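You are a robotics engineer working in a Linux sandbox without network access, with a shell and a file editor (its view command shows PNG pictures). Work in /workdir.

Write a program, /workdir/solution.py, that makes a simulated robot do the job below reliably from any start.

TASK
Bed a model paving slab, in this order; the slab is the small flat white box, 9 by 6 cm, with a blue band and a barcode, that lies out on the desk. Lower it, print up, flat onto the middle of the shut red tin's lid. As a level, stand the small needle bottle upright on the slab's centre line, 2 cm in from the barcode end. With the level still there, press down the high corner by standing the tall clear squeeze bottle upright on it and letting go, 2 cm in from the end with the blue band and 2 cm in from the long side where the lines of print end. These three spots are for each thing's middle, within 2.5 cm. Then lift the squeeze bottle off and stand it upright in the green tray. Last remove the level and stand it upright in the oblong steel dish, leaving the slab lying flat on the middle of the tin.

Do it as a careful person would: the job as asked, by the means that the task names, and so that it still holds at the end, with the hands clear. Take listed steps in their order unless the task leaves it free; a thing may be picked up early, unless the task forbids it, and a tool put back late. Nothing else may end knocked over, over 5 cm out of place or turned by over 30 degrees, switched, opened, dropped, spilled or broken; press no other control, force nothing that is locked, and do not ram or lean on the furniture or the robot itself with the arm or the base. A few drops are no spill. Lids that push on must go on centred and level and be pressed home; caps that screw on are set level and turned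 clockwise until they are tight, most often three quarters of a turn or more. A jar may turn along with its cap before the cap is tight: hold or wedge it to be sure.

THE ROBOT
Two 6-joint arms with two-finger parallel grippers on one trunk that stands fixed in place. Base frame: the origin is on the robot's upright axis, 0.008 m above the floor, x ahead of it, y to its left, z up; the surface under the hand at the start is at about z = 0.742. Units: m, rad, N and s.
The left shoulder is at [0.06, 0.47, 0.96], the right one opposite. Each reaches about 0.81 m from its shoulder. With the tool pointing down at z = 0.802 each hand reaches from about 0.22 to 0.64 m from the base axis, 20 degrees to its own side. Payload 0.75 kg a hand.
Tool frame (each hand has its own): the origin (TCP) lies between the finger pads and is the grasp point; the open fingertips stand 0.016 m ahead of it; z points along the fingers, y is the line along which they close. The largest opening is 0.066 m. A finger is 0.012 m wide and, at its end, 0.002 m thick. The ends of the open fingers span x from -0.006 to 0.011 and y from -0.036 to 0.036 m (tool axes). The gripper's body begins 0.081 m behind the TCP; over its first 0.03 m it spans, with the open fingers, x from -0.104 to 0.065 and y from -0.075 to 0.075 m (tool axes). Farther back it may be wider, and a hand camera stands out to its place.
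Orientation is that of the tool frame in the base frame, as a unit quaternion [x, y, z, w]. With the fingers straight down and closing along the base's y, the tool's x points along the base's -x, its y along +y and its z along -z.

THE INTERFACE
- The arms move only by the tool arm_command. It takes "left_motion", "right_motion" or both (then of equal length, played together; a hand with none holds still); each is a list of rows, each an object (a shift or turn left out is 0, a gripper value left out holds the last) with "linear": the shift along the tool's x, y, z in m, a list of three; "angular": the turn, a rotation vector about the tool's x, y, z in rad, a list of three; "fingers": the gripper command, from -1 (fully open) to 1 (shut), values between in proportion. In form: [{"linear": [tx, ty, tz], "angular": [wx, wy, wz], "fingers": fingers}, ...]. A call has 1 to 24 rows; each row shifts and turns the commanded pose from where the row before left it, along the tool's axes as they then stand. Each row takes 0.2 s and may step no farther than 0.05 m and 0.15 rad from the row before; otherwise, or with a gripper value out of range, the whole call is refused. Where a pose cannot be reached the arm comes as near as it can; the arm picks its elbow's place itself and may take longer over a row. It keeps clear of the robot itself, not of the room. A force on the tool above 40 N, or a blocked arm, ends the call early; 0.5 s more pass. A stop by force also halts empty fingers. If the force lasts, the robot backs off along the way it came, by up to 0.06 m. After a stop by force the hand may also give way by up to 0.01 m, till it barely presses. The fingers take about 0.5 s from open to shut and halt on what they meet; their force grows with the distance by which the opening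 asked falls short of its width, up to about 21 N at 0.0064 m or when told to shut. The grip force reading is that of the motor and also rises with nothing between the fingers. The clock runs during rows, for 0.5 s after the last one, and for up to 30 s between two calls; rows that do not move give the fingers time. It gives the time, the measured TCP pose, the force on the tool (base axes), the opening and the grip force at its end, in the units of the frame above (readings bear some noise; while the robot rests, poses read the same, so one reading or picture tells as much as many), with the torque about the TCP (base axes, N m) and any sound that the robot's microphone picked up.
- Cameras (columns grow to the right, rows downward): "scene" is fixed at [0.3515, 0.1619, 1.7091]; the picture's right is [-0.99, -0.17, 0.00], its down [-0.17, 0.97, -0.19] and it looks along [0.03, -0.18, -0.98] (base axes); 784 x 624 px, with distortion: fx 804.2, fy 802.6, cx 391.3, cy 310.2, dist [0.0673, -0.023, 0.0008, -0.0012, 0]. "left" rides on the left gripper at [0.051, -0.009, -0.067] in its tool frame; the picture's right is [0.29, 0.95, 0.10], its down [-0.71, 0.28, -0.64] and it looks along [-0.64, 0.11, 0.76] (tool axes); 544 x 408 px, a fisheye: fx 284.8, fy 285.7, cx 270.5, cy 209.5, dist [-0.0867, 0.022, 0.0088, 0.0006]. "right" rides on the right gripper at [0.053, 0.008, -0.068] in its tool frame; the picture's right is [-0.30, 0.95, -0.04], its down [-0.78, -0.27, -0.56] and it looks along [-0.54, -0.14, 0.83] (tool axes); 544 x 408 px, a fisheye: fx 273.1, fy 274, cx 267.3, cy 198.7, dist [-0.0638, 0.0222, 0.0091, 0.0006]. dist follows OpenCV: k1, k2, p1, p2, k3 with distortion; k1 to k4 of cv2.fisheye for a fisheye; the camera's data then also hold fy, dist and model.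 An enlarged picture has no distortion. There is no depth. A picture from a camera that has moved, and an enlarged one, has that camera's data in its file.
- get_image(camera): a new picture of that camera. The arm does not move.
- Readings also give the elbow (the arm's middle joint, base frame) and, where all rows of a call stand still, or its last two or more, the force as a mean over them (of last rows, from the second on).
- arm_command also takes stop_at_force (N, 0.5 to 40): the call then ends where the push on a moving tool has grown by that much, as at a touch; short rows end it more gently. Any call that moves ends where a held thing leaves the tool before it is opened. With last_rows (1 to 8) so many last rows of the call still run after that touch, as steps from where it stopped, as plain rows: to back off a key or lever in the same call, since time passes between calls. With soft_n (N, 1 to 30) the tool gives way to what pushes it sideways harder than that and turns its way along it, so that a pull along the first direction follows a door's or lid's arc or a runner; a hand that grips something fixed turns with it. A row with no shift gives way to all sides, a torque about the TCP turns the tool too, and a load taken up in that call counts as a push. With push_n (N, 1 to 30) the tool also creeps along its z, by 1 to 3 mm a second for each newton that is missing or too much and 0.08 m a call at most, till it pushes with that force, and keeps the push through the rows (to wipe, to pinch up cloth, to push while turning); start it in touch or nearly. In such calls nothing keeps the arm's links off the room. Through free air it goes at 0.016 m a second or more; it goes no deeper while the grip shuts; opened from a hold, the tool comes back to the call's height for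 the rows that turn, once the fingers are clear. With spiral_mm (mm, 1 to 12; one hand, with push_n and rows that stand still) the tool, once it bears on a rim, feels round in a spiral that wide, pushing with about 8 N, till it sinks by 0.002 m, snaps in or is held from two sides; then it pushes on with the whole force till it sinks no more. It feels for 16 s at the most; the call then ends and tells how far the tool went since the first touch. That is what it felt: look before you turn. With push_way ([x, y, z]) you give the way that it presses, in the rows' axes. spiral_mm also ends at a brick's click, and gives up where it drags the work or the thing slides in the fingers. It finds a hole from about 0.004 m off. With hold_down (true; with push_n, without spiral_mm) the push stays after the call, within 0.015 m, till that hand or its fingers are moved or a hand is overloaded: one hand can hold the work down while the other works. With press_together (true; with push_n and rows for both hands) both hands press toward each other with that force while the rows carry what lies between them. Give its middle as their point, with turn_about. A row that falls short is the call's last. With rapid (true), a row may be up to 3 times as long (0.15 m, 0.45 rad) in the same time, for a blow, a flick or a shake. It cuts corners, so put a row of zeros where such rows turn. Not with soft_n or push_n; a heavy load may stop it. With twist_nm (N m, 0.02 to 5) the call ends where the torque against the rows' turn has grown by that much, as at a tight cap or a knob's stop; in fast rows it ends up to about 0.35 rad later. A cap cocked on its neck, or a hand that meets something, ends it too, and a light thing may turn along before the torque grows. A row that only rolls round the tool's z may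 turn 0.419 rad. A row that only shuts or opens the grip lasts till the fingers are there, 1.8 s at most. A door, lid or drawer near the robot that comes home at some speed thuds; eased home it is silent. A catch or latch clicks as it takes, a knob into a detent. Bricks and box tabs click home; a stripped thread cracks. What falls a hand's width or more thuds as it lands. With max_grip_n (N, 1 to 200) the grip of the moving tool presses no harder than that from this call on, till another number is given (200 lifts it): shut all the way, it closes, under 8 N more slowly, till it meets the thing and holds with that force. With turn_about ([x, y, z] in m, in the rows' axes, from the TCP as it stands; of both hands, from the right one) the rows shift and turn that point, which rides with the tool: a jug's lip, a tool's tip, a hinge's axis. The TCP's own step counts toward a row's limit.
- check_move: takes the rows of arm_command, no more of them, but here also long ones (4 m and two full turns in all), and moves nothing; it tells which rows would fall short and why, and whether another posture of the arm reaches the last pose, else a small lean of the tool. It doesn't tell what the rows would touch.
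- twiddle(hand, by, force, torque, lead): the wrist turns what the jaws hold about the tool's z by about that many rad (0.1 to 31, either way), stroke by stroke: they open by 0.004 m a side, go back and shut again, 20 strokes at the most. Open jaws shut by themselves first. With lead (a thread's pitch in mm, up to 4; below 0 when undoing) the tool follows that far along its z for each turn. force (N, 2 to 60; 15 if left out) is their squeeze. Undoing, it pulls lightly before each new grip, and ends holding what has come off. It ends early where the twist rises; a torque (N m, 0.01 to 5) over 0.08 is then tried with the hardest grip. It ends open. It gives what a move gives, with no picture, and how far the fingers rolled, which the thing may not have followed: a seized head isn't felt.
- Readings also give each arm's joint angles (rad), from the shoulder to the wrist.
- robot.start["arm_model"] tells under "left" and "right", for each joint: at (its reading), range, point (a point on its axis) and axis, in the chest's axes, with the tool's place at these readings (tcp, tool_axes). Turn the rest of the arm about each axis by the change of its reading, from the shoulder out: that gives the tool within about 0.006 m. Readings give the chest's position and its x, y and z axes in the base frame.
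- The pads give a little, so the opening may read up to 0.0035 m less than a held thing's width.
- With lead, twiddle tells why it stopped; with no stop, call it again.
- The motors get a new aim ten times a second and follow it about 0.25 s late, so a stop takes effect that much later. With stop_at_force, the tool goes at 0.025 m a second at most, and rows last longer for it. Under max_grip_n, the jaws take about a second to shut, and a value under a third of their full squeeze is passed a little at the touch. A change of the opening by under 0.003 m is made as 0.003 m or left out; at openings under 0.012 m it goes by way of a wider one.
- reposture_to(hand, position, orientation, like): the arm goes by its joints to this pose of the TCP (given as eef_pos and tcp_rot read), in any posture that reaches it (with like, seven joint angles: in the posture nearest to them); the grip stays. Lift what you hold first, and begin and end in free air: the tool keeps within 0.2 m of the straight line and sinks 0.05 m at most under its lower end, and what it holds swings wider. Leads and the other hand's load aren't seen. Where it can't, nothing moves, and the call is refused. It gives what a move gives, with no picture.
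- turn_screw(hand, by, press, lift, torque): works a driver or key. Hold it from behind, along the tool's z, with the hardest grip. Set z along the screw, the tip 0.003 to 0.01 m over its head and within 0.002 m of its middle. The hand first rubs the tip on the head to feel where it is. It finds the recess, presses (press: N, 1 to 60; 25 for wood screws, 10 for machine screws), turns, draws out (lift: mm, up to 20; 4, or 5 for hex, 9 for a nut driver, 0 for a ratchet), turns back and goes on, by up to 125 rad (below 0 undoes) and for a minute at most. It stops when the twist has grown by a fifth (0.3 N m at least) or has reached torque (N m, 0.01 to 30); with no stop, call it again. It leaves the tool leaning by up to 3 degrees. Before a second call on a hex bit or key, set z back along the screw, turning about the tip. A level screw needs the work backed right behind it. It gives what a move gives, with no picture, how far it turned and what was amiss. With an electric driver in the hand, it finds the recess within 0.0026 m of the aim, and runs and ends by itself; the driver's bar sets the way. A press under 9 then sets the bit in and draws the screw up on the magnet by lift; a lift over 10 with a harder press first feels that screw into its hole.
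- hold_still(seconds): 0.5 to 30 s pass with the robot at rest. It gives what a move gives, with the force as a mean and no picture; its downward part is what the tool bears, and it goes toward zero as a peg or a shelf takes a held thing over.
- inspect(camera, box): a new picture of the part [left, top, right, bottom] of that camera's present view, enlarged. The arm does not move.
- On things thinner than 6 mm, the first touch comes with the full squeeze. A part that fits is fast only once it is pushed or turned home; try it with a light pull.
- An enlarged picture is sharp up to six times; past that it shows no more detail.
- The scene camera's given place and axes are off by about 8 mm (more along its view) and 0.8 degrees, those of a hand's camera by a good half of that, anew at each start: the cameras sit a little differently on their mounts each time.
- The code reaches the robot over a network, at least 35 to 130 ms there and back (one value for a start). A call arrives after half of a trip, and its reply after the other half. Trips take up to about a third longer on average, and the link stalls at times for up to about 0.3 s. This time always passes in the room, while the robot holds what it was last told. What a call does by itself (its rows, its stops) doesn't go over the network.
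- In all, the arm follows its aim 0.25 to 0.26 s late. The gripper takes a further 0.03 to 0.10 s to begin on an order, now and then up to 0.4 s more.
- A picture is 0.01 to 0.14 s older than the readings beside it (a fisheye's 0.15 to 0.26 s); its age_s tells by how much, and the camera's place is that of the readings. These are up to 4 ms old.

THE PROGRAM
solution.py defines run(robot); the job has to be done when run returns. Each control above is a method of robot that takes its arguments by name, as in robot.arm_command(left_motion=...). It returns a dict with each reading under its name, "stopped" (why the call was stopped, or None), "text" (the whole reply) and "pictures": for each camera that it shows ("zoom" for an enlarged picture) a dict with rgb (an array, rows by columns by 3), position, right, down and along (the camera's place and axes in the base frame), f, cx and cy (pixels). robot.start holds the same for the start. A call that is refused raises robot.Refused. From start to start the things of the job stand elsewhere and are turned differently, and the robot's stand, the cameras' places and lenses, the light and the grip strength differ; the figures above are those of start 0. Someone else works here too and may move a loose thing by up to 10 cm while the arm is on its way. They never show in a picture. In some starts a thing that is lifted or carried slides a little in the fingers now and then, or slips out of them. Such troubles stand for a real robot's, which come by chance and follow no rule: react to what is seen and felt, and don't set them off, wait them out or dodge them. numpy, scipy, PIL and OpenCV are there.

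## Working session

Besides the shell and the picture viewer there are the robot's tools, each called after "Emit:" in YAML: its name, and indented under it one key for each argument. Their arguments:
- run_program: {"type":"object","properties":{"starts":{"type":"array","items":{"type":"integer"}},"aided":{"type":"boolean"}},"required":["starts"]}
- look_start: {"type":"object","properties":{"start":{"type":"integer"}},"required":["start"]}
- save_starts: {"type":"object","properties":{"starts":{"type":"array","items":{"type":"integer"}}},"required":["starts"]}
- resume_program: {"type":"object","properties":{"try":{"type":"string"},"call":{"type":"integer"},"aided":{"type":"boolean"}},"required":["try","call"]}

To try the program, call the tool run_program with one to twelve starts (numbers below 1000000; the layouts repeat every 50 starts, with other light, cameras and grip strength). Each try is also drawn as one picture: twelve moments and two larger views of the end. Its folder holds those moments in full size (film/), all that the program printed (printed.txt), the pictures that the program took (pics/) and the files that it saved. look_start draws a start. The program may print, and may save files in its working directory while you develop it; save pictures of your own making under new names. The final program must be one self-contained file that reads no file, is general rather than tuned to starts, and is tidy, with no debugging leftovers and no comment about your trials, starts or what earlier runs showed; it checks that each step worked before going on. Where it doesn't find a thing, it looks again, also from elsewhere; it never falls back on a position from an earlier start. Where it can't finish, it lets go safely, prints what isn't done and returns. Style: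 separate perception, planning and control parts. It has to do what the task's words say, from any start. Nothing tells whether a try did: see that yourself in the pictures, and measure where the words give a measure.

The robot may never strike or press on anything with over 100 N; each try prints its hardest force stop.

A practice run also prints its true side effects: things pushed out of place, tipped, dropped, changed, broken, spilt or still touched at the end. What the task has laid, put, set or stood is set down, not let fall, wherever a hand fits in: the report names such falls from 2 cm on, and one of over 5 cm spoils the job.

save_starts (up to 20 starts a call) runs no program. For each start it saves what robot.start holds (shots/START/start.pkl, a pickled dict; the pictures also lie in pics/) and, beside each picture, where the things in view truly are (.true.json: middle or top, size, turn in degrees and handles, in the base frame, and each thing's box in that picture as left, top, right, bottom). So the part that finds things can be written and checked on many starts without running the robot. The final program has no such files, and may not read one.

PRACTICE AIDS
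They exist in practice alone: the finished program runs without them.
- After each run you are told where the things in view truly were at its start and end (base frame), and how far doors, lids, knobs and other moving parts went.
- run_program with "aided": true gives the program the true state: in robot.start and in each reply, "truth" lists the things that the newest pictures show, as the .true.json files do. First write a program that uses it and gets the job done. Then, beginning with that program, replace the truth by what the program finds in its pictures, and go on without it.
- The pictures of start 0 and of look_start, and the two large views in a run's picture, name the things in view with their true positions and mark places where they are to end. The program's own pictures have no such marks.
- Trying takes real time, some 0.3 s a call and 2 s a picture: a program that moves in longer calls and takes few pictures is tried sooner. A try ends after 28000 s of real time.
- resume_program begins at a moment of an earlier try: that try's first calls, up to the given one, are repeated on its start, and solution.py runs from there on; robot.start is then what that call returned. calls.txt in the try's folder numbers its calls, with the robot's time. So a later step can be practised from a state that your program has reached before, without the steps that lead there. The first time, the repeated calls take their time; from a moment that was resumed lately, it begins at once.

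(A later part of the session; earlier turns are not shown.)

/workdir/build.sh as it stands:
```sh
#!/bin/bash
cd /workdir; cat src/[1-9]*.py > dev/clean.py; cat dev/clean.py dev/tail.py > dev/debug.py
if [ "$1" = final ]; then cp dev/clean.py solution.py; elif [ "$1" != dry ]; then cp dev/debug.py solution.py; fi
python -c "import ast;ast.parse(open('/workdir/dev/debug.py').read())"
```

```bash
cd /workdir; cat src/3_eyes.py src/4_plan.py
```

```text
class Eyes:
    """Takes pictures and keeps the world up to date with them."""

    def __init__(self, robot, world, arms):
        self.robot, self.world, self.arms = robot, world, arms
        self.fingertip_views = dict.fromkeys(arms, 0)
        self.band = 0.0  # the evidence that the slab's +y end is the blue one

    def hand_view(self, arm):
        """A hand's picture; it first tells where the fingers are, or how the load sits in them."""
        view = View(self.robot.get_image(camera=arm.hand)['pictures'][arm.hand], arm.hand, arm.reading)
        bodies = [finger_points(side, arm.opening) for side in (1, -1)]
        if arm.load:
            across = turn(x=np.pi / 2)  # a load can only slide and turn in the plane between the pads
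            found = sight(view, across @ self.world.lens(view), arm.load, across @ arm.held, 0.022, 24)
            if found:
                arm.held = self.world.lens(view) @ found.seen
            bodies.append(carry(arm.held, arm.load.body))
        elif arm.opening > FULL_OPENING - 0.001 and self.fingertip_views[arm.hand] < 2:
            tips = sight_fingertips(view, inv(self.world.lens(view)))
            self.fingertip_views[arm.hand] += bool(self.take_in(view, tips))
        return view.behind([carry(inv(self.world.lens(view)), body) for body in bodies], 4)

    def scene_view(self):
        view = View(self.robot.get_image(camera='scene')['pictures']['scene'], 'scene')
        cube, bodies = grid(*[[-0.035, 0.035]] * 3), []
        for arm in self.arms.values():
            elbow, wrist, tool = arm.linkage.frames(arm.angles)
            bodies += [np.r_[arm.linkage.shoulder + cube, carry(elbow, cube)],
                       np.r_[carry(elbow, cube), carry(wrist, cube)], carry(tool, hand_points(arm.lens, arm.opening))]
        return view.behind([carry(inv(view.told), body) for body in bodies], 3)

    def enlarged(self, view, shape, place):
        """A new, enlarged view of a thing at a place and of what is next to it."""
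        seen = inv(self.world.camera(view)) @ place @ shift(z=shape.height / 2)
        reach = norm(shape.hull - shape.height / 2 * UP, axis=1).max() + 0.03
        half = min(reach * resolution(view, seen), 0.45 * view.focal[0])
        middle = np.clip(view.pixels(seen[:3, 3]), half, view.size - half)
        box = np.int32([*middle - half, *middle + half]).tolist()
        picture = self.robot.inspect(camera=view.eye, box=box)['pictures']['zoom']
        shrink = max(1, picture['f'] / norm(seen[:3, 3]) / 2700)
        return View(picture, view.eye, view.reading, shrink).within(view)

    def near(self, view, shape, place, radius=0.014):
        """The sighting of a thing near a place, apart from what taller things hide; or None."""
        camera = self.world.camera(view)
        points = carry(place, shape.body)
        if (view.shows(view.pixels(carry(inv(camera), points))).mean() < 0.15
                or resolution(view, inv(camera) @ place) < (1300 if isinstance(shape, Bottle) else 450)):
            return None
        others = [carry(there, other.body) for other, there in self.world.places().items() if other is not shape]
        view = view.behind([carry(inv(camera), body) for body in others if body[:, 2].max() > points[:, 2].max()], 2)
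        return sight(view, camera, shape, place, radius, 0 if isinstance(shape, Bottle) and stands(place) else 6)

    def candidates(self, view, shape, rest, spots, turns, count):
        """The places at which a thing's colour and size fit best."""
        return scan(view, self.world.camera(view), shape, colour_score, rest, spots, turns, count, 0.02)

    def find(self, view, shape, rest, spots, count):
        """Whether a thing rests at any of the spots; if so, it is taken to be there."""
        if isinstance(shape, Box):
            turns, flips = np.radians(np.arange(0, 180, 6)), (0, np.pi)
        else:
            turns, flips = (0,) if stands(rest) else np.radians(np.arange(0, 360, 6)), (0,)
        for place in self.candidates(view, shape, rest, spots, turns, count):
            close = self.enlarged(view, shape, place) if view.eye == 'scene' or isinstance(shape, Bottle) else view
            found = strongest(self.near(close, shape, spun(place, flip), 0.02) for flip in flips)
            if found and found.support > shape.sure + 0.1 and found.visible > 0.45 and self.adopt(found, rest):
                return True
        return False

    def take_in(self, view, sightings):
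        """Fuse sightings, then read which way round the slab is; gives the things that were seen."""
        sightings = list(filter(None, sightings))
        seen = self.world.absorb(view, sightings)
        for each in sightings:
            if each.shape is SLAB and SLAB in seen:
                self.band += band_contrast(view, each.seen) * (each.visible > 0.9)
                if self.band < 0:
                    self.band = -self.band
                    self.world.rests[SLAB] = self.world.rests[SLAB] @ turn(z=np.pi)
        return seen

    def check(self, view, shapes):
        """Which of the things a view shows at their places."""
        return self.take_in(view, [self.near(view, shape, place)
                                   for shape, place in self.world.places().items() if shape in shapes])

    def adopt(self, found, rest):
        """Take a thing to be where a search has found it; False if that doesn't fit the other pictures."""
        world, view, shape = self.world, found.view, found.shape
        place = world.camera(view) @ found.seen
        world.put(shape, upright(place, 0) @ rest)
        if shape is SLAB:
            self.band = 0.0
        if shape not in self.take_in(view, [found]):
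            world.lose(shape)
        elif shape is LEVEL:
            angle = tether_turn(view, inv(world.camera(view)) @ world.place(LEVEL))
            world.rests[LEVEL] = world.rests[LEVEL] @ turn(z=angle)
        return shape in world.rests

    def look(self, arm, wanted=None):
        """Look with a hand's camera, and harder for a wanted thing; gives the things that were seen."""
        view = self.hand_view(arm)
        seen = self.check(view, THINGS)
        if wanted and wanted not in seen:
            place = self.world.place(wanted)
            if isinstance(wanted, Bottle):
                seen |= self.check(self.enlarged(view, wanted, place), [wanted])
            elif self.find(view, wanted, shift(z=place[2, 3]), place[:2, 3] + disc(0.12, 0.003), 2):
                seen.add(wanted)
        return seen

    def first_look(self, arm):
        """Look with a hand whose readings may still be far off; gives the things that were seen."""
        view, found = self.hand_view(arm), []
        for shape, place in self.world.places().items():
            if isinstance(shape, Box):
                rest, spots = shift(*-place[:2, 3]) @ place, place[:2, 3] + disc(0.07, 0.003)
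                found.append(strongest(self.near(view, shape, each) for each in
                                       self.candidates(view, shape, rest, spots, np.radians([-5, 0, 5]), 2)))
        seen = self.take_in(view, found)
        return seen | self.check(view, set(THINGS) - seen)

    def survey(self, shapes=THINGS):
        """Look over the desk with the scene camera; gives those of the things that weren't found."""
        world, view = self.world, self.scene_view()
        seen = self.check(view, [shape for shape in THINGS if isinstance(shape, Box)])
        for shape in (PRESS, LEVEL):
            if shape in shapes and shape in world.rests and shape not in seen:
                seen |= self.check(self.enlarged(view, shape, world.place(shape)), [shape, SLAB])
        for shape in set(shapes) - seen:
            world.lose(shape)
        world.desk = DeskMap(view, world.camera(view))
        missing = [shape for shape in shapes
                   if shape not in seen and not self.search(view, shape, world.desk.likely_spots(shape))]
        world.desk.leave_out(world.places())
        return missing

    def search(self, view, shape, spots):
        """Search a view for a thing, at those spots of the desk that are within reach, and on the flat things."""
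        places = self.world.places()
        reach = np.min([norm(spots - arm.linkage.shoulder[:2], axis=1) for arm in self.arms.values()], axis=0)
        spots = spots[reach < 0.85]
        for other, place in places.items():
            spots = spots[other.beside(carry(inv(place), np.pad(spots, ((0, 0), (0, 1))))) > shape.width / 3]
        if shape is SLAB and TIN in places:
            if self.find(view, SLAB, shift(z=TIN.height), places[TIN][:2, 3] + disc(0.045, 0.003), 1):
                return True
        if self.find(view, shape, np.eye(4), spots, 5):
            return True
        return isinstance(shape, Bottle) and (self.find_on_top(view, shape)
                                              or self.find(view, shape, shape.lying, spots, 4))

    def find_on_top(self, view, bottle):
        """Whether a bottle stands on or in one of the flat things; if so, it is taken to be there."""
        for box in (SLAB, DISH, TRAY, TIN):
            if box in self.world.rests:
                top = self.world.place(box) @ shift(z=box.floor)
                found = self.near(self.enlarged(view, TRAY, top), bottle, top, norm(box.half))
                if found and self.adopt(found, shift(z=top[2, 3])):
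                    if box.beside(carry(inv(top), self.world.place(bottle)[:3, 3])) < 0:
                        return True
                    self.world.lose(bottle)
        return False

# =============================================================================
# Planning
# =============================================================================

Plan = namedtuple('Plan', 'cost hand grip place')  # grip: the tool's pose in the frame of the thing at place

HOVER = 0.11  # how far back along its fingers a hand starts and ends its way to a thing
OPENINGS = {SLAB: FULL_OPENING, PRESS: FULL_OPENING, LEVEL: 0.046}


def pointing_down(yaw, lean):
    """The tool's orientation with its camera looking toward yaw and its fingers tipped that way by lean."""
    return turn(z=yaw) @ turn(y=np.pi - lean)


def shortfall(value, wanted, scale):
    """A cost that grows as a value falls below the wanted one."""
    return (max(0.0, wanted - value) / scale) ** 2


class Planner:
    """Chooses arms, grips, places and routes among the things as they stand now."""
    BLOCK_HEIGHT, CLUTTER_HEIGHT = 0.125, 0.07

    def __init__(self, world, arms, without=None):
        self.world, self.arms = world, arms
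        self.places = {shape: place for shape, place in world.places().items() if shape is not without}
        self.stances = {}

    def gaps(self, points, moving=None):
        """How near points come to the bottles, the flat things, dark blocks and other clutter."""
        gaps = {Bottle: 1.0, Box: 1.0}
        for shape, place in self.places.items():
            if shape is not moving:
                gaps[type(shape)] = min(gaps[type(shape)], shape.distance(carry(inv(place), points)).min())
        return [*gaps.values(), *(joined(self.world.desk.gap(kind, points) - 0.004, points[:, 2] - height).min()
                                  for kind, height in (('block', self.BLOCK_HEIGHT), ('clutter', self.CLUTTER_HEIGHT)))]

    def stance_cost(self, hand, shape, tool):
        """What it costs to bring an open hand along its fingers to a pose; infinite if it can't be done."""
        key = hand, shape, np.int32(np.round(tool * 2000)).tobytes()
        if key not in self.stances:
            self.stances[key] = self.posture_cost(hand, tool)
            if np.isfinite(self.stances[key]):
                self.stances[key] += self.crowding_cost(hand, shape, tool)
        return self.stances[key]

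    def posture_cost(self, hand, tool):
        postures = [self.world.angles(hand, each) for each in (tool, tool @ shift(z=-0.05), shift(z=0.035) @ tool)]
        if not all(map(self.arms[hand].linkage.allows, postures)):
            return np.inf
        _, _, elbow, twist, wrist, roll = np.transpose(postures)
        return (shortfall(elbow.min(), 0.9, 0.25) + shortfall(wrist.min(), 0.6, 0.25) + abs(twist[0])
                + 0.15 * roll[0] ** 2 + shortfall(-abs(roll[0]), -2.4, 0.25))

    def crowding_cost(self, hand, shape, tool):
        points = hand_points(self.arms[hand].lens, OPENINGS[shape])
        body = carry(tool, points[points[:, 2] < -0.05])[:, 2].min()
        swept = np.concatenate([carry(tool @ shift(z=-back), points) for back in (0.004, 0.02, 0.045, 0.075)])
        bottles, boxes, blocks, clutter = self.gaps(swept, shape)
        if body < 0.006 or bottles < 0.003 or boxes < -0.006:
            return np.inf
        return (shortfall(bottles, 0.025, 0.007) + shortfall(boxes, 0.006, 0.002) + shortfall(body, 0.03, 0.012)
                + shortfall(blocks, 0.025, 0.008) + shortfall(clutter, 0.015, 0.012))

    def grips(self, shape, place):
        """The ways to hold a thing, with what speaks against each."""
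        leans, offsets = np.radians(np.arange(-20, 41, 10)), [0]
        if shape is SLAB:
            yaws, offsets = [-np.pi / 2, np.pi / 2], [0, -0.01, 0.01, -0.02, 0.02]
        elif stands(place):
            yaws = np.radians(np.arange(0, 360, 15))
        else:  # a lying bottle is taken aslant, so that the hand can stand it up
            yaws, leans = [np.arctan2(-place[2, 1], -place[2, 0])], np.radians([-45, -40, 50, 55, 60, 90])
        for yaw, lean, offset in grid(yaws, leans, offsets):
            grip = shift(0, offset, shape.grip_height) @ pointing_down(yaw, lean)
            tilt = np.arccos(np.clip(-(place @ grip)[2, 2], -1, 1))
            room = (shape.grip_height if stands(place) else shape.width / 2) - 0.003 - 0.005 * np.sin(tilt)
            depth = min(0.012, room / np.cos(tilt))
            yield (tilt / 0.4) ** 2 + (offset / 0.012) ** 2, grip @ pose(depth * UP - FINGERTIPS)

    def takes(self, shape, place):
        """The plans that pick a thing up at a place."""
        plans = []
        for cost, grip in self.grips(shape, place):
            for hand, arm in self.arms.items():
                own = shape.distance(carry(grip, hand_points(arm.lens, OPENINGS[shape]))).min()
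                plans.append(Plan(cost + (shape is not SLAB) * shortfall(own, 0.013, 0.004)
                                  + self.stance_cost(hand, shape, place @ grip), hand, grip, place))
        return [plan for plan in plans if np.isfinite(plan.cost)]

    def goals(self, shape, places, start):
        """Each of the places in all useful turns, with what speaks against each."""
        goals = []
        for cost, place in places:
            for angle in np.radians(np.arange(-15, 16, 7.5) if shape is SLAB else np.arange(0, 360, 15)):
                goal = pose(place[:3, 3]) @ turn(z=heading(start) + angle)
                bottles, _, blocks, _ = self.gaps(carry(goal, shape.hull), shape)
                total = cost + shortfall(bottles, 0.015, 0.004) + shortfall(blocks, 0.015, 0.008)
                if shape is SLAB:
                    total += (angle / 0.2) ** 2
                if shape is LEVEL:
                    total += self.tether_cost(goal)
                goals.append((total, goal))
        return sorted(goals, key=lambda goal: goal[0])

    def tether_cost(self, place):
        """The needle bottle's stiff tether has to clear the flat things and leave the slab's blue end free."""
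        knots = carry(place, LEVEL.tether)
        cost = shortfall(self.gaps(knots, LEVEL)[1], 0.012, 0.008)
        if SLAB in self.places:
            spot = carry(self.places[SLAB], [*PRESS_SPOT, SLAB.height])
            cost += shortfall(norm(knots[-1] - spot), 0.11, 0.025)
        return cost

    def best(self, shape, takes, goals):
        """The cheapest plan that brings a thing, taken in one of these ways, to one of the goals."""
        best = Plan(np.inf, None, None, None)
        for take in sorted(takes, key=lambda plan: plan.cost):
            for cost, goal in goals:
                if take.cost + cost >= best.cost:
                    break
                total = take.cost + cost + self.stance_cost(take.hand, shape, goal @ take.grip)
                if total < best.cost:
                    best = Plan(total, take.hand, take.grip, goal)
        return best

    def free_places(self, shape, ends, count=5):
        """Roomy places on the bare desk within easy reach of the arms that are nearest to the ends."""
        desk = self.world.desk
        spots = desk.spots[::5, ::5].reshape(-1, 2)
        spots = np.pad(spots[desk.gap('room', spots) > 0.03], ((0, 0), (0, 1)))
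        room = np.min([desk.gap('room', spots)] + [other.beside(carry(inv(place), spots))
                                                   for other, place in self.places.items() if other is not shape], 0)
        shoulders = np.array([arm.linkage.shoulder[:2] for arm in self.arms.values()])
        nearest = [shoulders[norm(shoulders - end[:2, 3], axis=1).argmin()] for end in ends]
        reach = np.max([np.abs(norm(spots[:, :2] - shoulder, axis=1) - 0.42) for shoulder in nearest], axis=0)
        chosen = []
        for index in np.argsort(np.maximum(reach, 0.1) - 2 * np.minimum(room, 0.08)):
            if room[index] > shape.width / 2 + 0.025 and all(norm(spots[index] - spot) > 0.05 for spot in chosen):
                chosen.append(spots[index])
            if len(chosen) == count:
                break
        return [pose(spot) for spot in chosen]

    def transfer(self, shape, places):
        """The plan that brings a thing to one of the places, or else to a stop on the way there."""
        start = self.places[shape]
        takes, goals = self.takes(shape, start), self.goals(shape, places, start)
        best = self.best(shape, takes, goals)
        if takes and best.cost > min(plan.cost for plan in takes) + 8:
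            for stop in self.free_places(shape, [start, places[0][1]]):
                first = self.best(shape, takes, self.goals(shape, [(4, stop)], start))
                if first.cost < best.cost:
                    total = first.cost + self.best(shape, self.takes(shape, first.place), goals).cost
                    best = first._replace(cost=total) if total < best.cost else best
        return best

    def delivery(self, arm, places):
        """The plan that brings what an arm holds to one of the places."""
        goals = self.goals(arm.load, places, arm.tool @ arm.held)
        return self.best(arm.load, [Plan(0, arm.hand, inv(arm.held), None)], goals)

    def route(self, arm, goal):
        """Legs of joint angles that lead up, across over everything in the way, and down to a pose."""
        start, points, margin = arm.tool, hand_points(arm.lens, arm.opening), 0.05
        if arm.load:
            points, margin = np.r_[points, carry(arm.held, arm.load.hull)], 0.022

        def rise(end, height):
            lifts = np.linspace(0, max(0.0, height - end[2, 3]), 6)
            return np.array([arm.angles_for(shift(z=lift) @ end) for lift in lifts])

        lowest = min(max(start[2, 3], goal[2, 3]), 0.3)
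        for height in np.arange(lowest, 0.31, 0.01):
            up, down = rise(start, height), rise(goal, height)[::-1]
            across = np.linspace(up[-1], down[0], 25)
            swept = np.concatenate([carry(self.world.tool(arm.hand, angles), points) for angles in across])
            if min(swept[:, 2].min(), *self.gaps(swept)) > margin:
                break
        return [up, across, down]
```

```bash
cd /workdir; cat src/5_control.py src/6_job.py; cat dev/tail.py; cat dev/ed.py dev/tr
```

```text
# =============================================================================
# Control
# =============================================================================

class Trouble(Exception):
    """A step didn't go as planned; the job looks again and goes on from what it sees."""


class Lag:
    """By how much each soft joint's command must lead it, against friction and the arm's weight."""
    FRICTION = np.array([0.0027, 0.0195, 0.0085, 0.002, 0.004, 0.0033])
    SAG = np.array([0, -0.055, 0, 0, 0, 0])  # for each metre that the wrist reaches out
    AT_START = np.array([0, -0.016, 0, 0, 0, 0])

    def __init__(self, linkage):
        self.linkage, self.friction, self.bias = linkage, self.FRICTION, np.zeros(6)

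    def lead(self, angles, ways):
        """The lead for joints that turn these ways (1, -1 or 0 each)."""
        out = self.linkage.upper * np.sin(angles[1]) + self.linkage.fore * np.sin(angles[1] + angles[2])
        return self.bias + out * self.SAG + ways * self.friction

    def learn(self, angles, ways, command):
        error = np.clip(command - angles - self.lead(angles, ways), -0.02, 0.02) * np.abs(ways)
        self.bias = self.bias + 0.2 * error
        self.friction = np.clip(self.friction + 0.08 * error * ways, 0.6 * self.FRICTION, 1.6 * self.FRICTION)


class Arm:
    """One arm and its gripper, driven through the joints' friction by their readings."""
    GRIP_FORCE = 12

    def __init__(self, robot, hand, world):
        self.robot, self.hand, self.world = robot, hand, world
        self.linkage = world.linkages[hand]
        self.lag = Lag(self.linkage)
        self.parking = np.array([-np.sign(self.linkage.shoulder[1]) * np.pi / 2, -0.25, 2.05, 0, 1.34, 0])
        self.read(robot.start)
        self.command = self.angles + Lag.AT_START
        self.lens = inv(self.reading) @ View(robot.start['pictures'][hand], hand).told
        self.load = self.held = None  # what is in the fingers, and its pose in the tool frame

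    @property
    def tool(self):
        return self.world.tool(self.hand, self.angles)

    def read(self, reply):
        rotation = Rotation.from_quat(reply[f'{self.hand}_tcp_rot']).as_matrix()
        self.reading = pose(reply[f'{self.hand}_eef_pos'], rotation)
        self.angles = self.linkage.angles(self.reading)
        self.opening = reply[f'{self.hand}_gripper_width']

    def send(self, rows):
        for part in np.array_split(rows, -(-len(rows) // 24)):
            reply = self.robot.arm_command(**{f'{self.hand}_motion': list(part)}, max_grip_n=self.GRIP_FORCE)
            self.read(reply)
            if reply['stopped']:
                self.command = self.angles
                raise Trouble(f"the {self.hand} arm stopped: {reply['stopped']}")

    def step(self, before, after):
        """The tool's shift and rotation vector from one set of angles to another."""
        change = inv(self.linkage.tool(before)) @ self.linkage.tool(after)
        return change[:3, 3], rotation_vector(change)

    def rows_to(self, command):
        """The rows that bring the command to these angles."""
        linear, angular = self.step(self.command, command)
        if norm(linear) > 0.048 or norm(angular) > 0.145:
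            return self.rows_to((self.command + command) / 2) + self.rows_to(command)
        self.command = command
        return [{'linear': linear.tolist(), 'angular': angular.tolist()}]

    def paced(self, leg, pace):
        """A leg cut into rows of pace metres at most, easing in and out."""
        marks = [0.0]
        for before, after in zip(leg, leg[1:]):
            linear, angular = self.step(before, after)
            bend = abs(after[2] - before[2]) / min(after[2], 1.2)  # friction reads as a large force on a straight arm
            marks.append(marks[-1] + max(norm(linear), norm(angular) / 4, bend / 3) / pace)
        rows = np.arange(int(marks[-1] + min(3.0, 4 * np.sqrt(marks[-1]))) + 1)
        speeds = np.minimum(np.minimum(rows, rows[::-1]) + 1, 4)
        reached = np.cumsum(speeds) / speeds.sum() * marks[-1]
        return np.transpose([np.interp(reached, marks, joint) for joint in np.transpose(leg)])

    def follow(self, legs, pace):
        """Lead the joints along legs of angles and let them come to rest; gives the ways they last turned."""
        before, rows, ways, run = self.angles, [], np.zeros(6), np.zeros(6)
        for leg in legs:
            for angles in self.paced([before, *leg[1:]], pace):
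                new_ways = np.sign(angles - before) * (np.abs(angles - before) > 1e-4)
                if not rows:  # take up the friction first, so that all joints set off together
                    rows += self.rows_to(before + self.lag.lead(before, new_ways))
                run = np.where(new_ways == ways, run, 0) + np.abs(angles - before)
                before, ways = angles, new_ways
                rows += self.rows_to(angles + self.lag.lead(angles, ways))
        self.send(rows + [{}] * 2)
        return ways * (run > 0.008)

    def travel(self, legs, pace=0.03):
        """Follow legs through free air, and learn from how far the joints trail."""
        legs = [leg for leg in legs if norm(leg[-1] - leg[0]) > 1e-3]
        if legs:
            ways = self.follow(legs, pace)
            self.lag.learn(self.angles, ways, self.command)

    def angles_for(self, tool):
        """The angles for a pose, with the fingers tipped outward if it is out of reach otherwise."""
        angles = self.world.angles(self.hand, tool)
        tip = turn(0.01 * np.sin(angles[0]), -0.01 * np.cos(angles[0]))
        for _ in range(120):
            if angles[2] > Linkage.LOW[2] - 0.05:
                break
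            tool = pose(tool[:3, 3], (tip @ tool)[:3, :3])
            angles = self.world.angles(self.hand, tool)
        return np.clip(angles, Linkage.LOW - 0.05, Linkage.HIGH + 0.05)

    def line(self, goal, start=None):
        """The leg that takes the tool straight to a pose."""
        start = self.tool if start is None else start
        change = inv(start) @ goal
        change = np.r_[change[:3, 3], rotation_vector(change)]
        return [self.angles_for(start @ nudge(share * change)) for share in np.linspace(0, 1, 8)]

    def miss(self, goal):
        """How far the tool is from a pose, in that pose's axes."""
        return (inv(goal) @ self.tool)[:3, 3]

    def reach(self, goal, pace=0.012):
        """Go straight to a pose in free air, and again if the tool comes to rest off it."""
        for _ in range(3):
            self.travel([self.line(goal)], pace)
            if norm(self.miss(goal)) < 0.003:
                break

    def feel_down(self, goal):
        """Sink to a pose and a little below, until something bears the load; False if nothing does."""
        for depth in (0.004, 0.007, 0.010, 0.013):
            aim = shift(z=-depth) @ goal
            self.follow([self.line(aim)], 0.004)
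            if self.tool[2, 3] - aim[2, 3] > 0.004:
                return True
        return False

    def relax(self):
        """Take the lead off the joints, so that the hand stays put when its load changes."""
        self.send(self.rows_to(self.angles + self.lag.lead(self.angles, 0)))

    def set_fingers(self, opening, rows=1):
        """Open or shut the fingers, over so many rows."""
        widths = np.clip(np.linspace(self.opening, opening, rows + 1)[1:], 0, FULL_OPENING)
        self.send([{'fingers': 1 - 2 * width / FULL_OPENING} for width in widths.tolist()] + [{}] * 2)

    @property
    def parked(self):
        return np.abs(self.angles - self.parking).max() < 0.1

    def park(self):
        """Lift the hand and fold the arm beside the trunk, out of the scene camera's way."""
        if not self.parked:
            self.travel([[self.angles, np.r_[self.angles[0], self.parking[1:]], self.parking]], 0.035)

# =============================================================================
# The job
# =============================================================================

LEVEL_SPOT, PRESS_SPOT = (0.0, -0.025), (0.010, 0.025)  # on the slab: +y is the blue end, +x where the lines end

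Step = namedtuple('Step', 'thing support spot leeway')
STEPS = (Step(SLAB, TIN, (0, 0), 0), Step(LEVEL, SLAB, LEVEL_SPOT, 0), Step(PRESS, SLAB, PRESS_SPOT, 0),
         Step(PRESS, TRAY, (0, 0), 0.03), Step(LEVEL, DISH, (0, 0), 0))
TOLERANCE = 0.017


def aside(thing):
    """The step that sets a thing down anywhere on the bare desk."""
    return Step(thing, None, None, None)


class Job:
    """Takes the steps in their order, and looks after each whether it holds."""

    def __init__(self, robot):
        chest = np.array(robot.start['chest position'])
        self.world = World({hand: Linkage(robot.start['arm_model'][hand], chest) for hand in ('left', 'right')})
        self.arms = {hand: Arm(robot, hand, self.world) for hand in self.world.linkages}
        self.eyes = Eyes(robot, self.world, self.arms)
        self.calibrated = set()
        self.pressed = False

    def planner(self, without=None):
        return Planner(self.world, self.arms, without)

    def target(self, step):
        return self.world.place(step.support) @ shift(*step.spot, step.support.floor)

    def places_for(self, step, near):
        """The places that do for a step, each with its cost."""
        if step.support is None:
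            return [(0, place) for place in self.planner().free_places(step.thing, [near])]
        offsets = grid([-0.5, 0, 0.5], [-1, 0, 1]) if step.leeway else np.zeros((1, 2))
        return [(norm(offset), self.target(step) @ shift(*step.leeway * offset)) for offset in offsets]

    def holds(self, step):
        place = self.world.place(step.thing)
        off = (place - self.target(step))[:3, 3]
        return stands(place) and abs(off[2]) < 0.003 and norm(off) < TOLERANCE + step.leeway

    def stands_on(self, bottle, box):
        return box.beside(carry(inv(self.world.place(box)), self.world.place(bottle)[:3, 3])) < 0

    def steps_left(self):
        """The steps that are still to do; where an earlier one has come undone, it is taken again."""
        bedded, levelled, pressing, press_away, level_away = map(self.holds, STEPS)
        self.pressed = bedded and levelled and pressing or self.pressed and (levelled or press_away)
        if self.pressed:
            return [step for step in (*STEPS[3:], STEPS[0]) if not self.holds(step)]
        if bedded and levelled:
            return list(STEPS[2:])
        in_the_way = [aside(bottle) for bottle in ((PRESS,) if bedded else (PRESS, LEVEL))
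                      if self.stands_on(bottle, SLAB) or self.stands_on(bottle, TIN)]
        return in_the_way + list(STEPS[int(bedded):])

    def survey(self):
        for arm in self.arms.values():
            arm.park()
        missing = self.eyes.survey()
        if missing:
            raise Trouble('not found: ' + ', '.join(shape.name for shape in missing))

    def calibrate(self, arm):
        """Look at the things from two sides, which tells how far this arm's readings are off."""
        shoulder = arm.linkage.shoulder[:2]
        spots = sorted((self.world.place(shape)[:2, 3] for shape in (TIN, SLAB, DISH)),
                       key=lambda spot: norm(spot - shoulder))
        toward = np.mean(spots[:2], axis=0) - shoulder
        spot = shoulder + unit(toward) * np.clip(norm(toward) - 0.04, 0.3, 0.5)
        for side in (-0.7, 0.7):
            tool = shift(*spot, 0.22) @ pointing_down(np.arctan2(*toward[::-1]) + side, 0)
            arm.travel(self.planner().route(arm, tool))
            if len(self.eyes.first_look(arm)) > 1:
                self.calibrated.add(arm.hand)
        if arm.hand not in self.calibrated:
            raise Trouble(f'the {arm.hand} camera shows too little')

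    def confirm(self, arm, shape, expected):
        """Look whether a thing is still about where it is expected."""
        if shape not in self.eyes.look(arm, shape):
            raise Trouble(f"the hand's camera doesn't show the {shape.name}")
        if differ(expected, self.world.place(shape)):
            raise Trouble(f'the {shape.name} has moved')

    def pick(self, arm, shape, grip):
        world, expected = self.world, self.world.place(shape)
        arm.travel(self.planner().route(arm, expected @ grip @ shift(z=-HOVER)))
        self.confirm(arm, shape, expected)
        arm.set_fingers(OPENINGS[shape])
        for back in (0.06, 0.022):
            arm.reach(world.place(shape) @ grip @ shift(z=-back))
            self.confirm(arm, shape, expected)
        tool = world.place(shape) @ grip
        above = tool @ shift(z=-0.018)
        arm.follow([arm.line(above), arm.line(tool, above)], 0.005)
        if np.abs(arm.miss(tool)).max() > 0.0075:
            raise Trouble(f"the fingers don't get down beside the {shape.name}")
        arm.relax()
        arm.set_fingers(0)
        if not -0.008 < arm.opening - shape.width < 0.003:
            raise Trouble(f'the fingers missed the {shape.name}')
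        slip = arm.miss(tool)
        arm.load, arm.held = shape, inv(grip @ shift(slip[0], 0, slip[2]))
        world.lose(shape)
        arm.travel([arm.line(shift(z=0.025) @ arm.tool)], 0.008)

    def bring(self, arm, step, place):
        """Carry the load over its place, following the support if that has moved; gives the place."""
        world = self.world
        for _ in range(3):
            arm.travel(self.planner().route(arm, shift(z=0.035) @ place @ inv(arm.held)), 0.025)
            if step.support is None:
                self.eyes.look(arm)
                return place
            before = world.place(step.support)
            if step.support not in self.eyes.look(arm, step.support):
                raise Trouble(f"the hand's camera doesn't show the {step.support.name}")
            if not differ(before, world.place(step.support)):
                return shift(*(world.place(step.support) @ inv(before) @ place - place)[:3, 3]) @ place
            place = self.delivery(arm, step)
        raise Trouble(f'the {step.support.name} keeps moving')

    def delivery(self, arm, step):
        plan = self.planner().delivery(arm, self.places_for(step, arm.tool))
        if plan.hand is None:
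            raise Trouble(f'no way to set the {step.thing.name} down')
        return plan.place

    def put(self, arm, step, place):
        """Carry the load to a place and set it down there."""
        world, shape = self.world, arm.load
        place = self.bring(arm, step, place)
        arm.reach(shift(z=0.01) @ place @ inv(arm.held), pace=0.008)
        if not arm.feel_down(place @ inv(arm.held)):
            raise Trouble(f'nothing bears the {shape.name}')
        arm.relax()
        world.put(shape, upright(arm.tool @ arm.held, place[2, 3]), [0.002, 0.002, 0.03])
        arm.load = None
        arm.set_fingers(OPENINGS[shape], 3)
        arm.travel([arm.line(arm.tool @ shift(z=-HOVER))], 0.012)
        self.eyes.look(arm, shape)
        self.rise(arm)

    def rise(self, arm):
        arm.travel([arm.line(shift(z=max(0, 0.24 - arm.tool[2, 3])) @ arm.tool)], 0.02)
        if arm.opening < FULL_OPENING - 0.001:
            arm.set_fingers(FULL_OPENING)

    def take(self, step):
        """Take a step, or the first part of it where that needs another hand or grip."""
        places = self.places_for(step, self.world.place(step.thing))
        plan = self.planner().transfer(step.thing, places)
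        if plan.hand is None:
            raise Trouble(f'no way to move the {step.thing.name} to its place')
        arm = self.arms[plan.hand]
        if plan.hand not in self.calibrated:
            self.calibrate(arm)
        else:
            self.pick(arm, step.thing, plan.grip)
            self.put(arm, step if plan.place[2, 3] > 0 else aside(step.thing), plan.place)

    def free_hands(self):
        """After a trouble, set down what is still held and draw the hands back."""
        for arm in self.arms.values():
            if arm.load:
                arm.set_fingers(0)
                if arm.opening > arm.load.width - 0.008:
                    self.put(arm, aside(arm.load), self.delivery(arm, aside(arm.load)))
                arm.load = None
            if arm.opening < FULL_OPENING - 0.001:
                arm.set_fingers(max(arm.opening + 0.025, OPENINGS[LEVEL]), 3)
            if not arm.parked:
                if arm.tool[2, 3] < 0.15:
                    arm.travel([arm.line(arm.tool @ shift(z=-0.08))], 0.012)
                self.rise(arm)

    def work(self):
        troubles = 0
        for _ in range(20):
            try:
                if troubles:
                    self.free_hands()
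                self.survey()
                left = self.steps_left()
                if not left:
                    print('Done.')
                    return
                self.take(left[0])
            except Trouble as trouble:
                print(str(trouble)[:90])
                troubles += 1
                if troubles > 3:
                    return


def run(robot):
    Job(robot).work()


# ---- development logging ----
import pickle, time, traceback, functools
_run = run
_NAME = {SLAB:'boxed charge port',TIN:'red battery tin',DISH:'steel parts dish',TRAY:'green ready tray',PRESS:'nozzle cap',LEVEL:'needle cap'}
_LOG, _TXT, _TRUE, _CLOCK = [], [], {}, [0, 0]
def _say(*a):
    _TXT.append('%3d %6.1f ' % (len(_LOG) - 1, _CLOCK[0]) + ' '.join(str(x) for x in a))
def _mm(v): return np.round(np.array(v) * 1000, 1).tolist()
def _note(r):
    _CLOCK[0] = r.get('clock', _CLOCK[0])
    for t in r.get('truth') or []:
        if 'centre' in t and t['name'] in _NAME.values():
            old = _TRUE.get(t['name'])
            if old and (norm(np.subtract(old['centre'], t['centre'])) > 0.0015 or abs(old.get('tilt', 0) - t.get('tilt', 0)) > 1):
                _say('      TRUE', t['name'], t['centre'], 'yaw', t.get('yaw'), 'tilt', t.get('tilt'))
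            if not old or norm(np.subtract(old['centre'], t['centre'])) > 0.0015 or abs(old.get('tilt', 0) - t.get('tilt', 0)) > 1: _TRUE[t['name']] = t
class _Spy:
    def __init__(s, robot):
        s.robot, s.start, s.Refused = robot, robot.start, robot.Refused
        _LOG.append(('start', {}, s.start)); _note(s.start)
    def __getattr__(s, name):
        def call(**k):
            r = getattr(s.robot, name)(**k); _LOG.append((name, k, r)); _note(r)
            if r.get('stopped'): _say('STOPPED', r['stopped'])
            for l in r.get('text', '').splitlines():
                if 'sound' in l.lower() or 'heard' in l.lower(): _say('SOUND', l)
            return r
        return call
def _wrap(cls, name, after=None, before=None):
    f = getattr(cls, name, None)
    if f is None: return
    @functools.wraps(f)
    def g(*a, **k):
        if before: before(*a, **k)
        try: r = f(*a, **k)
        except Trouble as e:
            if not hasattr(e, 'said'): e.said = 1; _say('TROUBLE', e)
            raise
        if after: after(r, *a, **k)
        return r
    setattr(cls, name, g)
def _err(w):
    return ' '.join('%s%s' % (s.name[:3], np.int32(np.round(_mm(p[:2, 3] - _TRUE[_NAME[s]]['centre'][:2]))).tolist()) for s, p in w.places().items() if _NAME[s] in _TRUE)
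_S, _LO = [0], set()
_wrap(World, 'fuse', lambda r, *a: _S.__setitem__(0, r[0]))
_wrap(World, 'loosened', lambda r, w, sp, sh, *a: _LO.add(sh))
_wrap(World, 'absorb', lambda r, w, v, ss: ss and _say('   see', v.eye, ' '.join('%s%s %.2f/%.2f' % (getattr(e.shape, 'name', 'tip')[:3], '?' if e.shape not in r else '!' if e.shape in _LO else '', e.support, e.visible) for e in ss), 'S=%.0f' % _S[0]), lambda *a: _LO.clear())
_wrap(Eyes, 'adopt', lambda r, e, f, rest: r and _say('  ADOPT', f.shape.name, _mm(e.world.place(f.shape)[:3, 3]), 'yaw %.0f' % np.degrees(heading(e.world.place(f.shape)))))
_H = [0]
_wrap(Eyes, 'hand_view', lambda r, e, a: a.load and _say('  held', 'NOT SEEN' if a.held is _H[0] else (_mm(carry(a.held, a.load.grip_height * UP) - carry(_H[0], a.load.grip_height * UP)), np.degrees(rotation_vector(a.held @ inv(_H[0]))).round(1).tolist())), lambda e, a: _H.__setitem__(0, a.held))
_wrap(Eyes, 'survey', lambda r, e, *a: _say('survey missing', [s.name for s in r], 'desk %.4f' % e.world.part('desk')[0], _err(e.world)))
_wrap(Arm, 'reach', lambda r, a, goal, *x, **k: _say('  reach miss', _mm(a.miss(goal)), _mm(rotation_vector(inv(goal) @ a.tool)), 'at', _mm(a.tool[:3, 3])))
_wrap(Arm, 'follow', lambda r, a, legs, *x, **k: _say('    go', a.hand[0], 'err', _mm(a.tool[:3, 3] - a.world.tool(a.hand, legs[-1][-1])[:3, 3]), 'q', np.int32(np.round(_mm(a.angles - legs[-1][-1]))).tolist(), 'z %.1f' % (a.tool[2, 3] * 1000)))
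_wrap(Arm, 'set_fingers', lambda r, a, *x, **k: _say('  fingers', x, a.opening, _mm(a.tool[:3, 3])))
_wrap(Planner, 'transfer', lambda r, p, sh, *a: _say('PLAN', sh.name, r.hand, 'cost %.1f' % r.cost, r.hand and ('lean %.0f' % np.degrees(np.arccos(-r.grip[2, 2])), _mm(r.grip[:3, 3]), 'from', _mm(p.places[sh][:3, 3]), 'to', _mm(r.place[:3, 3]))))
for _n in ('pick', 'put', 'calibrate', 'take', 'free_hands'):
    _wrap(Job, _n, None, (lambda n: lambda j, *a, **k: _say(n.upper(), _err(j.world)))(_n))
_V = []
def _keep(r, e, *a):
    _V.append((r, max(i for i, x in enumerate(_LOG) if x[0] in ('get_image', 'inspect')), e.world.places()))
for _n in ('hand_view', 'scene_view', 'enlarged'): _wrap(Eyes, _n, _keep)
def _tag(r, e, *a, **k):
    w = e.world
    for v, j, before in _V:
        arm = e.arms.get(v.eye)
        _LOG[j][1]['dev'] = dict(camera=w.camera(v), places={s.name: p for s, p in {**before, **w.places()}.items()}, reading=v.reading, lens=w.lens(v), opening=arm and arm.opening, load=arm and arm.load and arm.load.name, held=arm and arm.held, desk=w.part('desk')[0])
    _V.clear()
for _n in ('look', 'first_look', 'survey'): _wrap(Eyes, _n, _tag)
def run(robot):
    t = time.process_time()
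    try: _run(_Spy(robot))
    except Exception:
        _say(traceback.format_exc()); print(traceback.format_exc()[-400:])
    print('calls', len(_LOG), 'clock', _CLOCK[0], 'cpu %.0f' % (time.process_time() - t))
    open('trace.txt', 'w').write('\n'.join(_TXT) + '\n')
    if type(robot).__name__ != 'Replay': pickle.dump(_LOG, open('log.pkl', 'wb'))
class F:
    def __init__(s,n):
        import glob; s.p=glob.glob(f'/workdir/src/{n}*.py')[0] if isinstance(n,int) else n; s.s=open(s.p).read()
    def __enter__(s): return s
    def __exit__(s,*e):
        if not e[0]: open(s.p,'w').write(s.s)
    def r(s,a,b):
        assert s.s.count(a)==1,(s.s.count(a),a); s.s=s.s.replace(a,b)
    def between(s,a,b,new):
        assert s.s.count(a)==1,(s.s.count(a),a); i=s.s.index(a); j=s.s.index(b,i+1) if b else len(s.s); s.s=s.s[:i]+new+s.s[j:]
#!/bin/bash
# tr run start from to [pattern-to-drop]
awk -v a=$3 -v b=$4 '$1>=a && $1<=b' /workdir/runs/$(printf %03d $1)_start$2/trace.txt | grep -v "${5:-zzzz}" | sed -E 's/^ *([0-9]+) +[0-9.]+ +/\1 /; s/, /,/g' | cut -c1-150
```

```bash
cd /workdir; cat dev/t_ekf.py dev/replay.py dev/show.py dev/t_plan.py; ls runs | tail -20
```

```text
from t_box import *
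import clean
class R: pass
S=[0]; LO=set(); f0=World.fuse; l0=World.loosened
def fuse(*a):
    r=f0(*a); S.append(r[0]); return r
def lo(w,sp,sh,*a): LO.add(sh); return l0(w,sp,sh,*a)
World.fuse=fuse; World.loosened=lo
for s in sys.argv[2:]:
    d=f'runs/{sys.argv[1]}_start{s}'; r=R(); r.start=start(int(s)%50) if int(s)<40 else pickle.load(open(d+'/log.pkl','rb'))[0][2]
    j=Job(r); w,e=j.world,j.eyes; SS=[]; n=0
    for p in pictures(d):
        r.get_image=lambda camera:{'pictures':{camera:p['P']}}
        arm=j.arms.get(p['eye'])
        if p['zoom']: v=View(p['P'],p['eye'],p['reading'],1.25).within(wide)
        elif arm:
            arm.reading,arm.opening,arm.load,arm.held=p['reading'],p['opening'],p['load'] and BY[p['load']],p['held']
            if arm.load: w.lose(arm.load)
            v=wide=e.hand_view(arm)
        else: v=wide=View(p['P'],'scene')
        n+=not p['zoom']
        rel={sh:w.camera(v)@inv(p['camera'])@pl for sh,pl in p['places'].items()}
        for sh,pl in p['places'].items():
            if sh not in w.rests: w.put(sh,upright(rel[sh],pl[2,3]),*([] if n==1 else [[.002,.002,.03]]))
        ss=[e.near(v,sh,rel[sh]) for sh in rel if not (p['zoom'] and norm(v.pixels((inv(p['camera'])@shift(z=.03)@p['places'][sh])[:3,3])-v.size/2)>100)]
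        ss=list(filter(None,ss)); LO.clear(); S.clear(); seen=e.take_in(v,ss)
        if ss: SS.append(S[0]/(22+7*len(ss)))
        if LO: print(p['tag'],p['eye'],'z'*p['zoom'],' '.join('%s%s %.2f/%.2f'%(x.shape.name[:3],'?' if x.shape not in seen else '!'*(x.shape in LO),x.support,x.visible) for x in ss),'S',np.int32(S).tolist())
    print(s,'surprise',np.percentile(SS,[0,50,90,100]),' '.join('%s%s'%(sh.name[:3],np.int32(np.round((pl[:2,3]-p['T'][TN[sh]]['centre'][:2])*1e3)).tolist()) for sh,pl in w.places().items() if TN[sh] in p['T']),'desk %.1f'%(1e3*(w.part('desk')[0]-p['T'][TN[TIN]]['foot_top_z'][0])))
import sys,pickle; sys.path.insert(0,'/workdir/dev')
import debug; from debug import *
np.set_printoptions(precision=3,suppress=True,linewidth=200)
class End(BaseException): pass
class Replay:
    Refused=ValueError
    def __init__(s,run,start,stop=10**9):
        s.L=pickle.load(open(f'/workdir/runs/{int(run):03d}_start{start}/log.pkl','rb')); s.start=s.L[0][2]; s.i=0; s.stop=stop
    def next(s,name):
        j=s.i+1
        while j<len(s.L) and s.L[j][0]!=name and s.L[j][0]=='inspect': j+=1
        if j>=len(s.L) or j>s.stop or s.L[j][0]!=name: raise End(j,name)
        s.i=j; return s.L[j][2]
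    def get_image(s,**k): return s.next('get_image')
    def arm_command(s,**k): return s.next('arm_command')
    def inspect(s,camera,box):
        j=s.i+1; c=[]
        while j<len(s.L) and s.L[j][0]=='inspect': c.append(j); j+=1
        if not c: raise End(s.i,'inspect')
        return s.L[min(c,key=lambda j:norm(np.subtract(s.L[j][1]['box'],box)))][2]
def replay(run,start,stop=10**9):
    r=Replay(run,start,stop); j=Job(debug._Spy(r))
    try: j.work()
    except End as e: print('end',e)
    return j
if __name__=='__main__':
    j=replay(*sys.argv[1:3],int(sys.argv[3])); print('\n'.join(l[:150] for l in debug._TXT[-int(sys.argv[4]):]))
from t_box import *
ims=[];L=[]
for a in sys.argv[1:]:
    run,s,i,n=a.split(':'); sh=eval(n)
    for p in pictures(f'runs/{int(run):03d}_start{s}'):
        if p['i']!=int(i): continue
        v=View(p['P'],p['eye'],None,1.25) if p['zoom'] else mkview(p); pl=p['places'][sh]; v=clear(v,p,sh); cam=p['camera']
        c=scan(v,cam,sh,edge_score,shift(*-pl[:2,3])@pl,pl[:2,3]+disc(.014,.001),(0,),1,.003)
        e=lock_on(v,sh,inv(cam)@(c+[pl])[0]); seen=e.seen if e else inv(cam)@pl
        v.maps['rgb'][v.maps['hidden']>0,2]+=50; v.maps['rgb']=v.maps['rgb'].clip(0,255)
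        px=edge_pixels(v,sh,seen)[1]; lo,hi=px.clip(0,v.size).min(0),px.clip(0,v.size).max(0)
        ims.append(crop(v,(lo+hi)/2,(hi-lo).max()*.6+15,400,[(px,(255,0,255))]+([(e.pixels,(0,255,0))] if e else []))); L.append(a+(' %.2f/%.2f c%d'%(e.support,e.visible,len(c)) if e else ''))
cv2.imwrite('view/a.png',tile(ims,min(4,len(ims)),None,L))
import sys,time; sys.path.insert(0,'/workdir/dev')
from common import *; from clean import *
NAME={SLAB:'boxed charge port',TIN:'red battery tin',DISH:'steel parts dish',TRAY:'green ready tray',PRESS:'squeeze bottle',LEVEL:'needle bottle'}
def job(s):
    class R: pass
    R.start=S=start(s); T=truth(s); J=Job(R); W=J.world
    R.get_image=lambda camera:{'pictures':S['pictures']}
    v=J.eyes.scene_view(); ss=[]
    for sh in THINGS:
        t=T[NAME[sh]]; c=np.array(t.get('centre') or t['top']); yaw=np.radians(t.get('yaw',t.get('topyaw')) or 0)
        if sh is LEVEL: c=c+turn(z=yaw)[:3,:3]@[.0245,-.0063,0]
        W.put(sh,shift(*c[:2])@turn(z=yaw),[.001,.001,.02]); ss+=J.eyes.near(v,sh,W.place(sh),.045)
    W.absorb(v,ss); W.desk=DeskMap(v,W.camera(v))
    hid=v.sample('hidden',v.pixels(carry(inv(W.camera(v)),np.pad(W.desk.spots,((0,0),(0,0),(0,1))))))>0
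    W.desk.bare|=hid&(W.desk.top>0); W.desk.leave_out(W.places())
    return J
if __name__=='__main__':
  for s in map(int,sys.argv[1:]):
    J=job(s); out='%2d'%s; t0=time.time()
    for i in range(9):
        L=J.steps_left()
        if not L: break
        p=J.planner().transfer(L[0].thing,J.places_for(L[0]))
        if not p.hand: out+=' | NONE '+L[0].thing.name; break
        out+=' | %s%s %s %.1f l%.0f'%(L[0].thing.name[:3],'' if p.place[2,3]>0 else '*',p.hand[0],p.cost,np.degrees(np.arccos(-p.grip[2,2])))
        J.world.put(L[0].thing,p.place)
    print(out,'%.0fs'%(time.time()-t0),flush=True)
008_start37
008_start8
009_start3
009_start8
010_start0
010_start1
010_start13
010_start2
010_start37
010_start4
010_start5
010_start6
011_start13
011_start2
011_start37
011_start4
011_start5
011_start7
011_start8
011_start9
```

```bash
cd /workdir; export OMP_NUM_THREADS=1; ./build.sh dry; python dev/t_ekf.py 010 6 2>&1 | tail; python dev/show.py 10:6:122:LEVEL 10:6:128:LEVEL
```

```text
6:122 right z gre 0.93/0.71 nee? 0.69/1.00 S [28, 25, 3, 28, 24, 3, 3]
6:128 right  red 1.00/0.32 gre 0.90/0.26 sla? 0.82/0.39 nee? 0.70/1.00 S [281, 265, 277, 49, 187, 49, 47, 47, 3, 49, 47, 47, 3, 3]
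6 surprise [-0.02  0.07  0.36  5.62] red[-1, 3] gre[1, 2] ste[0, 5] sla[0, 3] squ[0, 2] nee[-1, 5] desk 1.9
```

View /workdir/view/a.png

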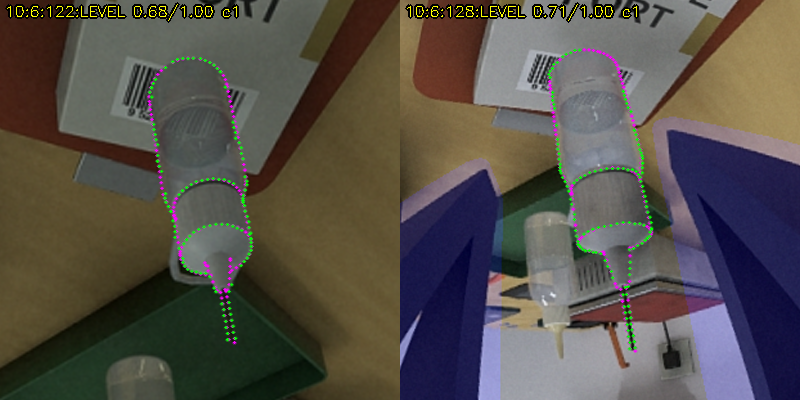

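```bash
cd /workdir; export OMP_NUM_THREADS=1; sed -e 's/        if LO: print/        for x in ss:\n            if x.shape is LEVEL: print(p["tag"],"nee",(1e3*(inv(w.place(LEVEL))@w.camera(v)@x.seen)[:3,3]).round(1),rotation_vector(inv(w.place(LEVEL))@w.camera(v)@x.seen).round(3),int(S[0]))\n        if LO: print/' dev/t_ekf.py > dev/t_tmp.py; python dev/t_tmp.py 010 6 2>&1 | tail -22
```

```text
6:36 nee [ 1.6 -0.7  1.7] [-0.    0.   -0.01] 0
6:39 nee [ 1.6 -0.6  1.3] [0.   0.01 0.01] 0
6:41 nee [ 1.  -0.4  0.6] [0.   0.01 0.  ] 1
6:54 nee [-0.1  0.2 -0. ] [0.   0.   0.01] 2
6:55 nee [ 0.6 -0.3  0.4] [-0. -0. -0.] 2
6:60 nee [ 1.  -0.2 -5.5] [-0.01 -0.    0.03] 8
6:86 nee [-0.4  0.5 -0.4] [-0.    0.    0.45] 21
6:90 nee [ 1.3 -0.  -6.8] [-0.   -0.    0.45] 26
6:94 nee [-0.3  1.4 -1.7] [-0.   -0.    0.46] 17
6:97 nee [ 0.6 -0.3  0.8] [ 0.   -0.01  0.44] 3
6:99 nee [0.3 0.2 0.3] [ 0.01 -0.    0.43] 7
6:117 nee [ 1.5 -0.1 -8.7] [-0.01 -0.    0.45] 22
6:121 nee [-0.3  0.1 -0. ] [-0.   -0.    0.44] 7
6:122 nee [-0.1 -0.2  0.4] [-0.   -0.    0.45] 28
6:122 right z gre 0.93/0.71 nee? 0.69/1.00 S [28, 25, 3, 28, 24, 3, 3]
6:125 nee [-0.2 -0.1  0.2] [0.   0.   0.44] 12
6:128 nee [-0.3 -0.2  0.3] [0.   0.   0.45] 281
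6:128 right  red 1.00/0.32 gre 0.90/0.26 sla? 0.82/0.39 nee? 0.70/1.00 S [281, 265, 277, 49, 187, 49, 47, 47, 3, 49, 47, 47, 3, 3]
6:141 nee [ 0.9 -0.9  1.4] [0.   0.01 0.01] 7
6:142 nee [ 0.3 -0.5  0.7] [-0.  0. -0.] 2
6:148 nee [-1.6 -3.5 -9.3] [ 0.01 -0.   -0.03] 5
6 surprise [-0.02  0.07  0.36  5.62] red[-1, 3] gre[1, 2] ste[0, 5] sla[0, 3] squ[0, 2] nee[-1, 5] desk 1.9
```

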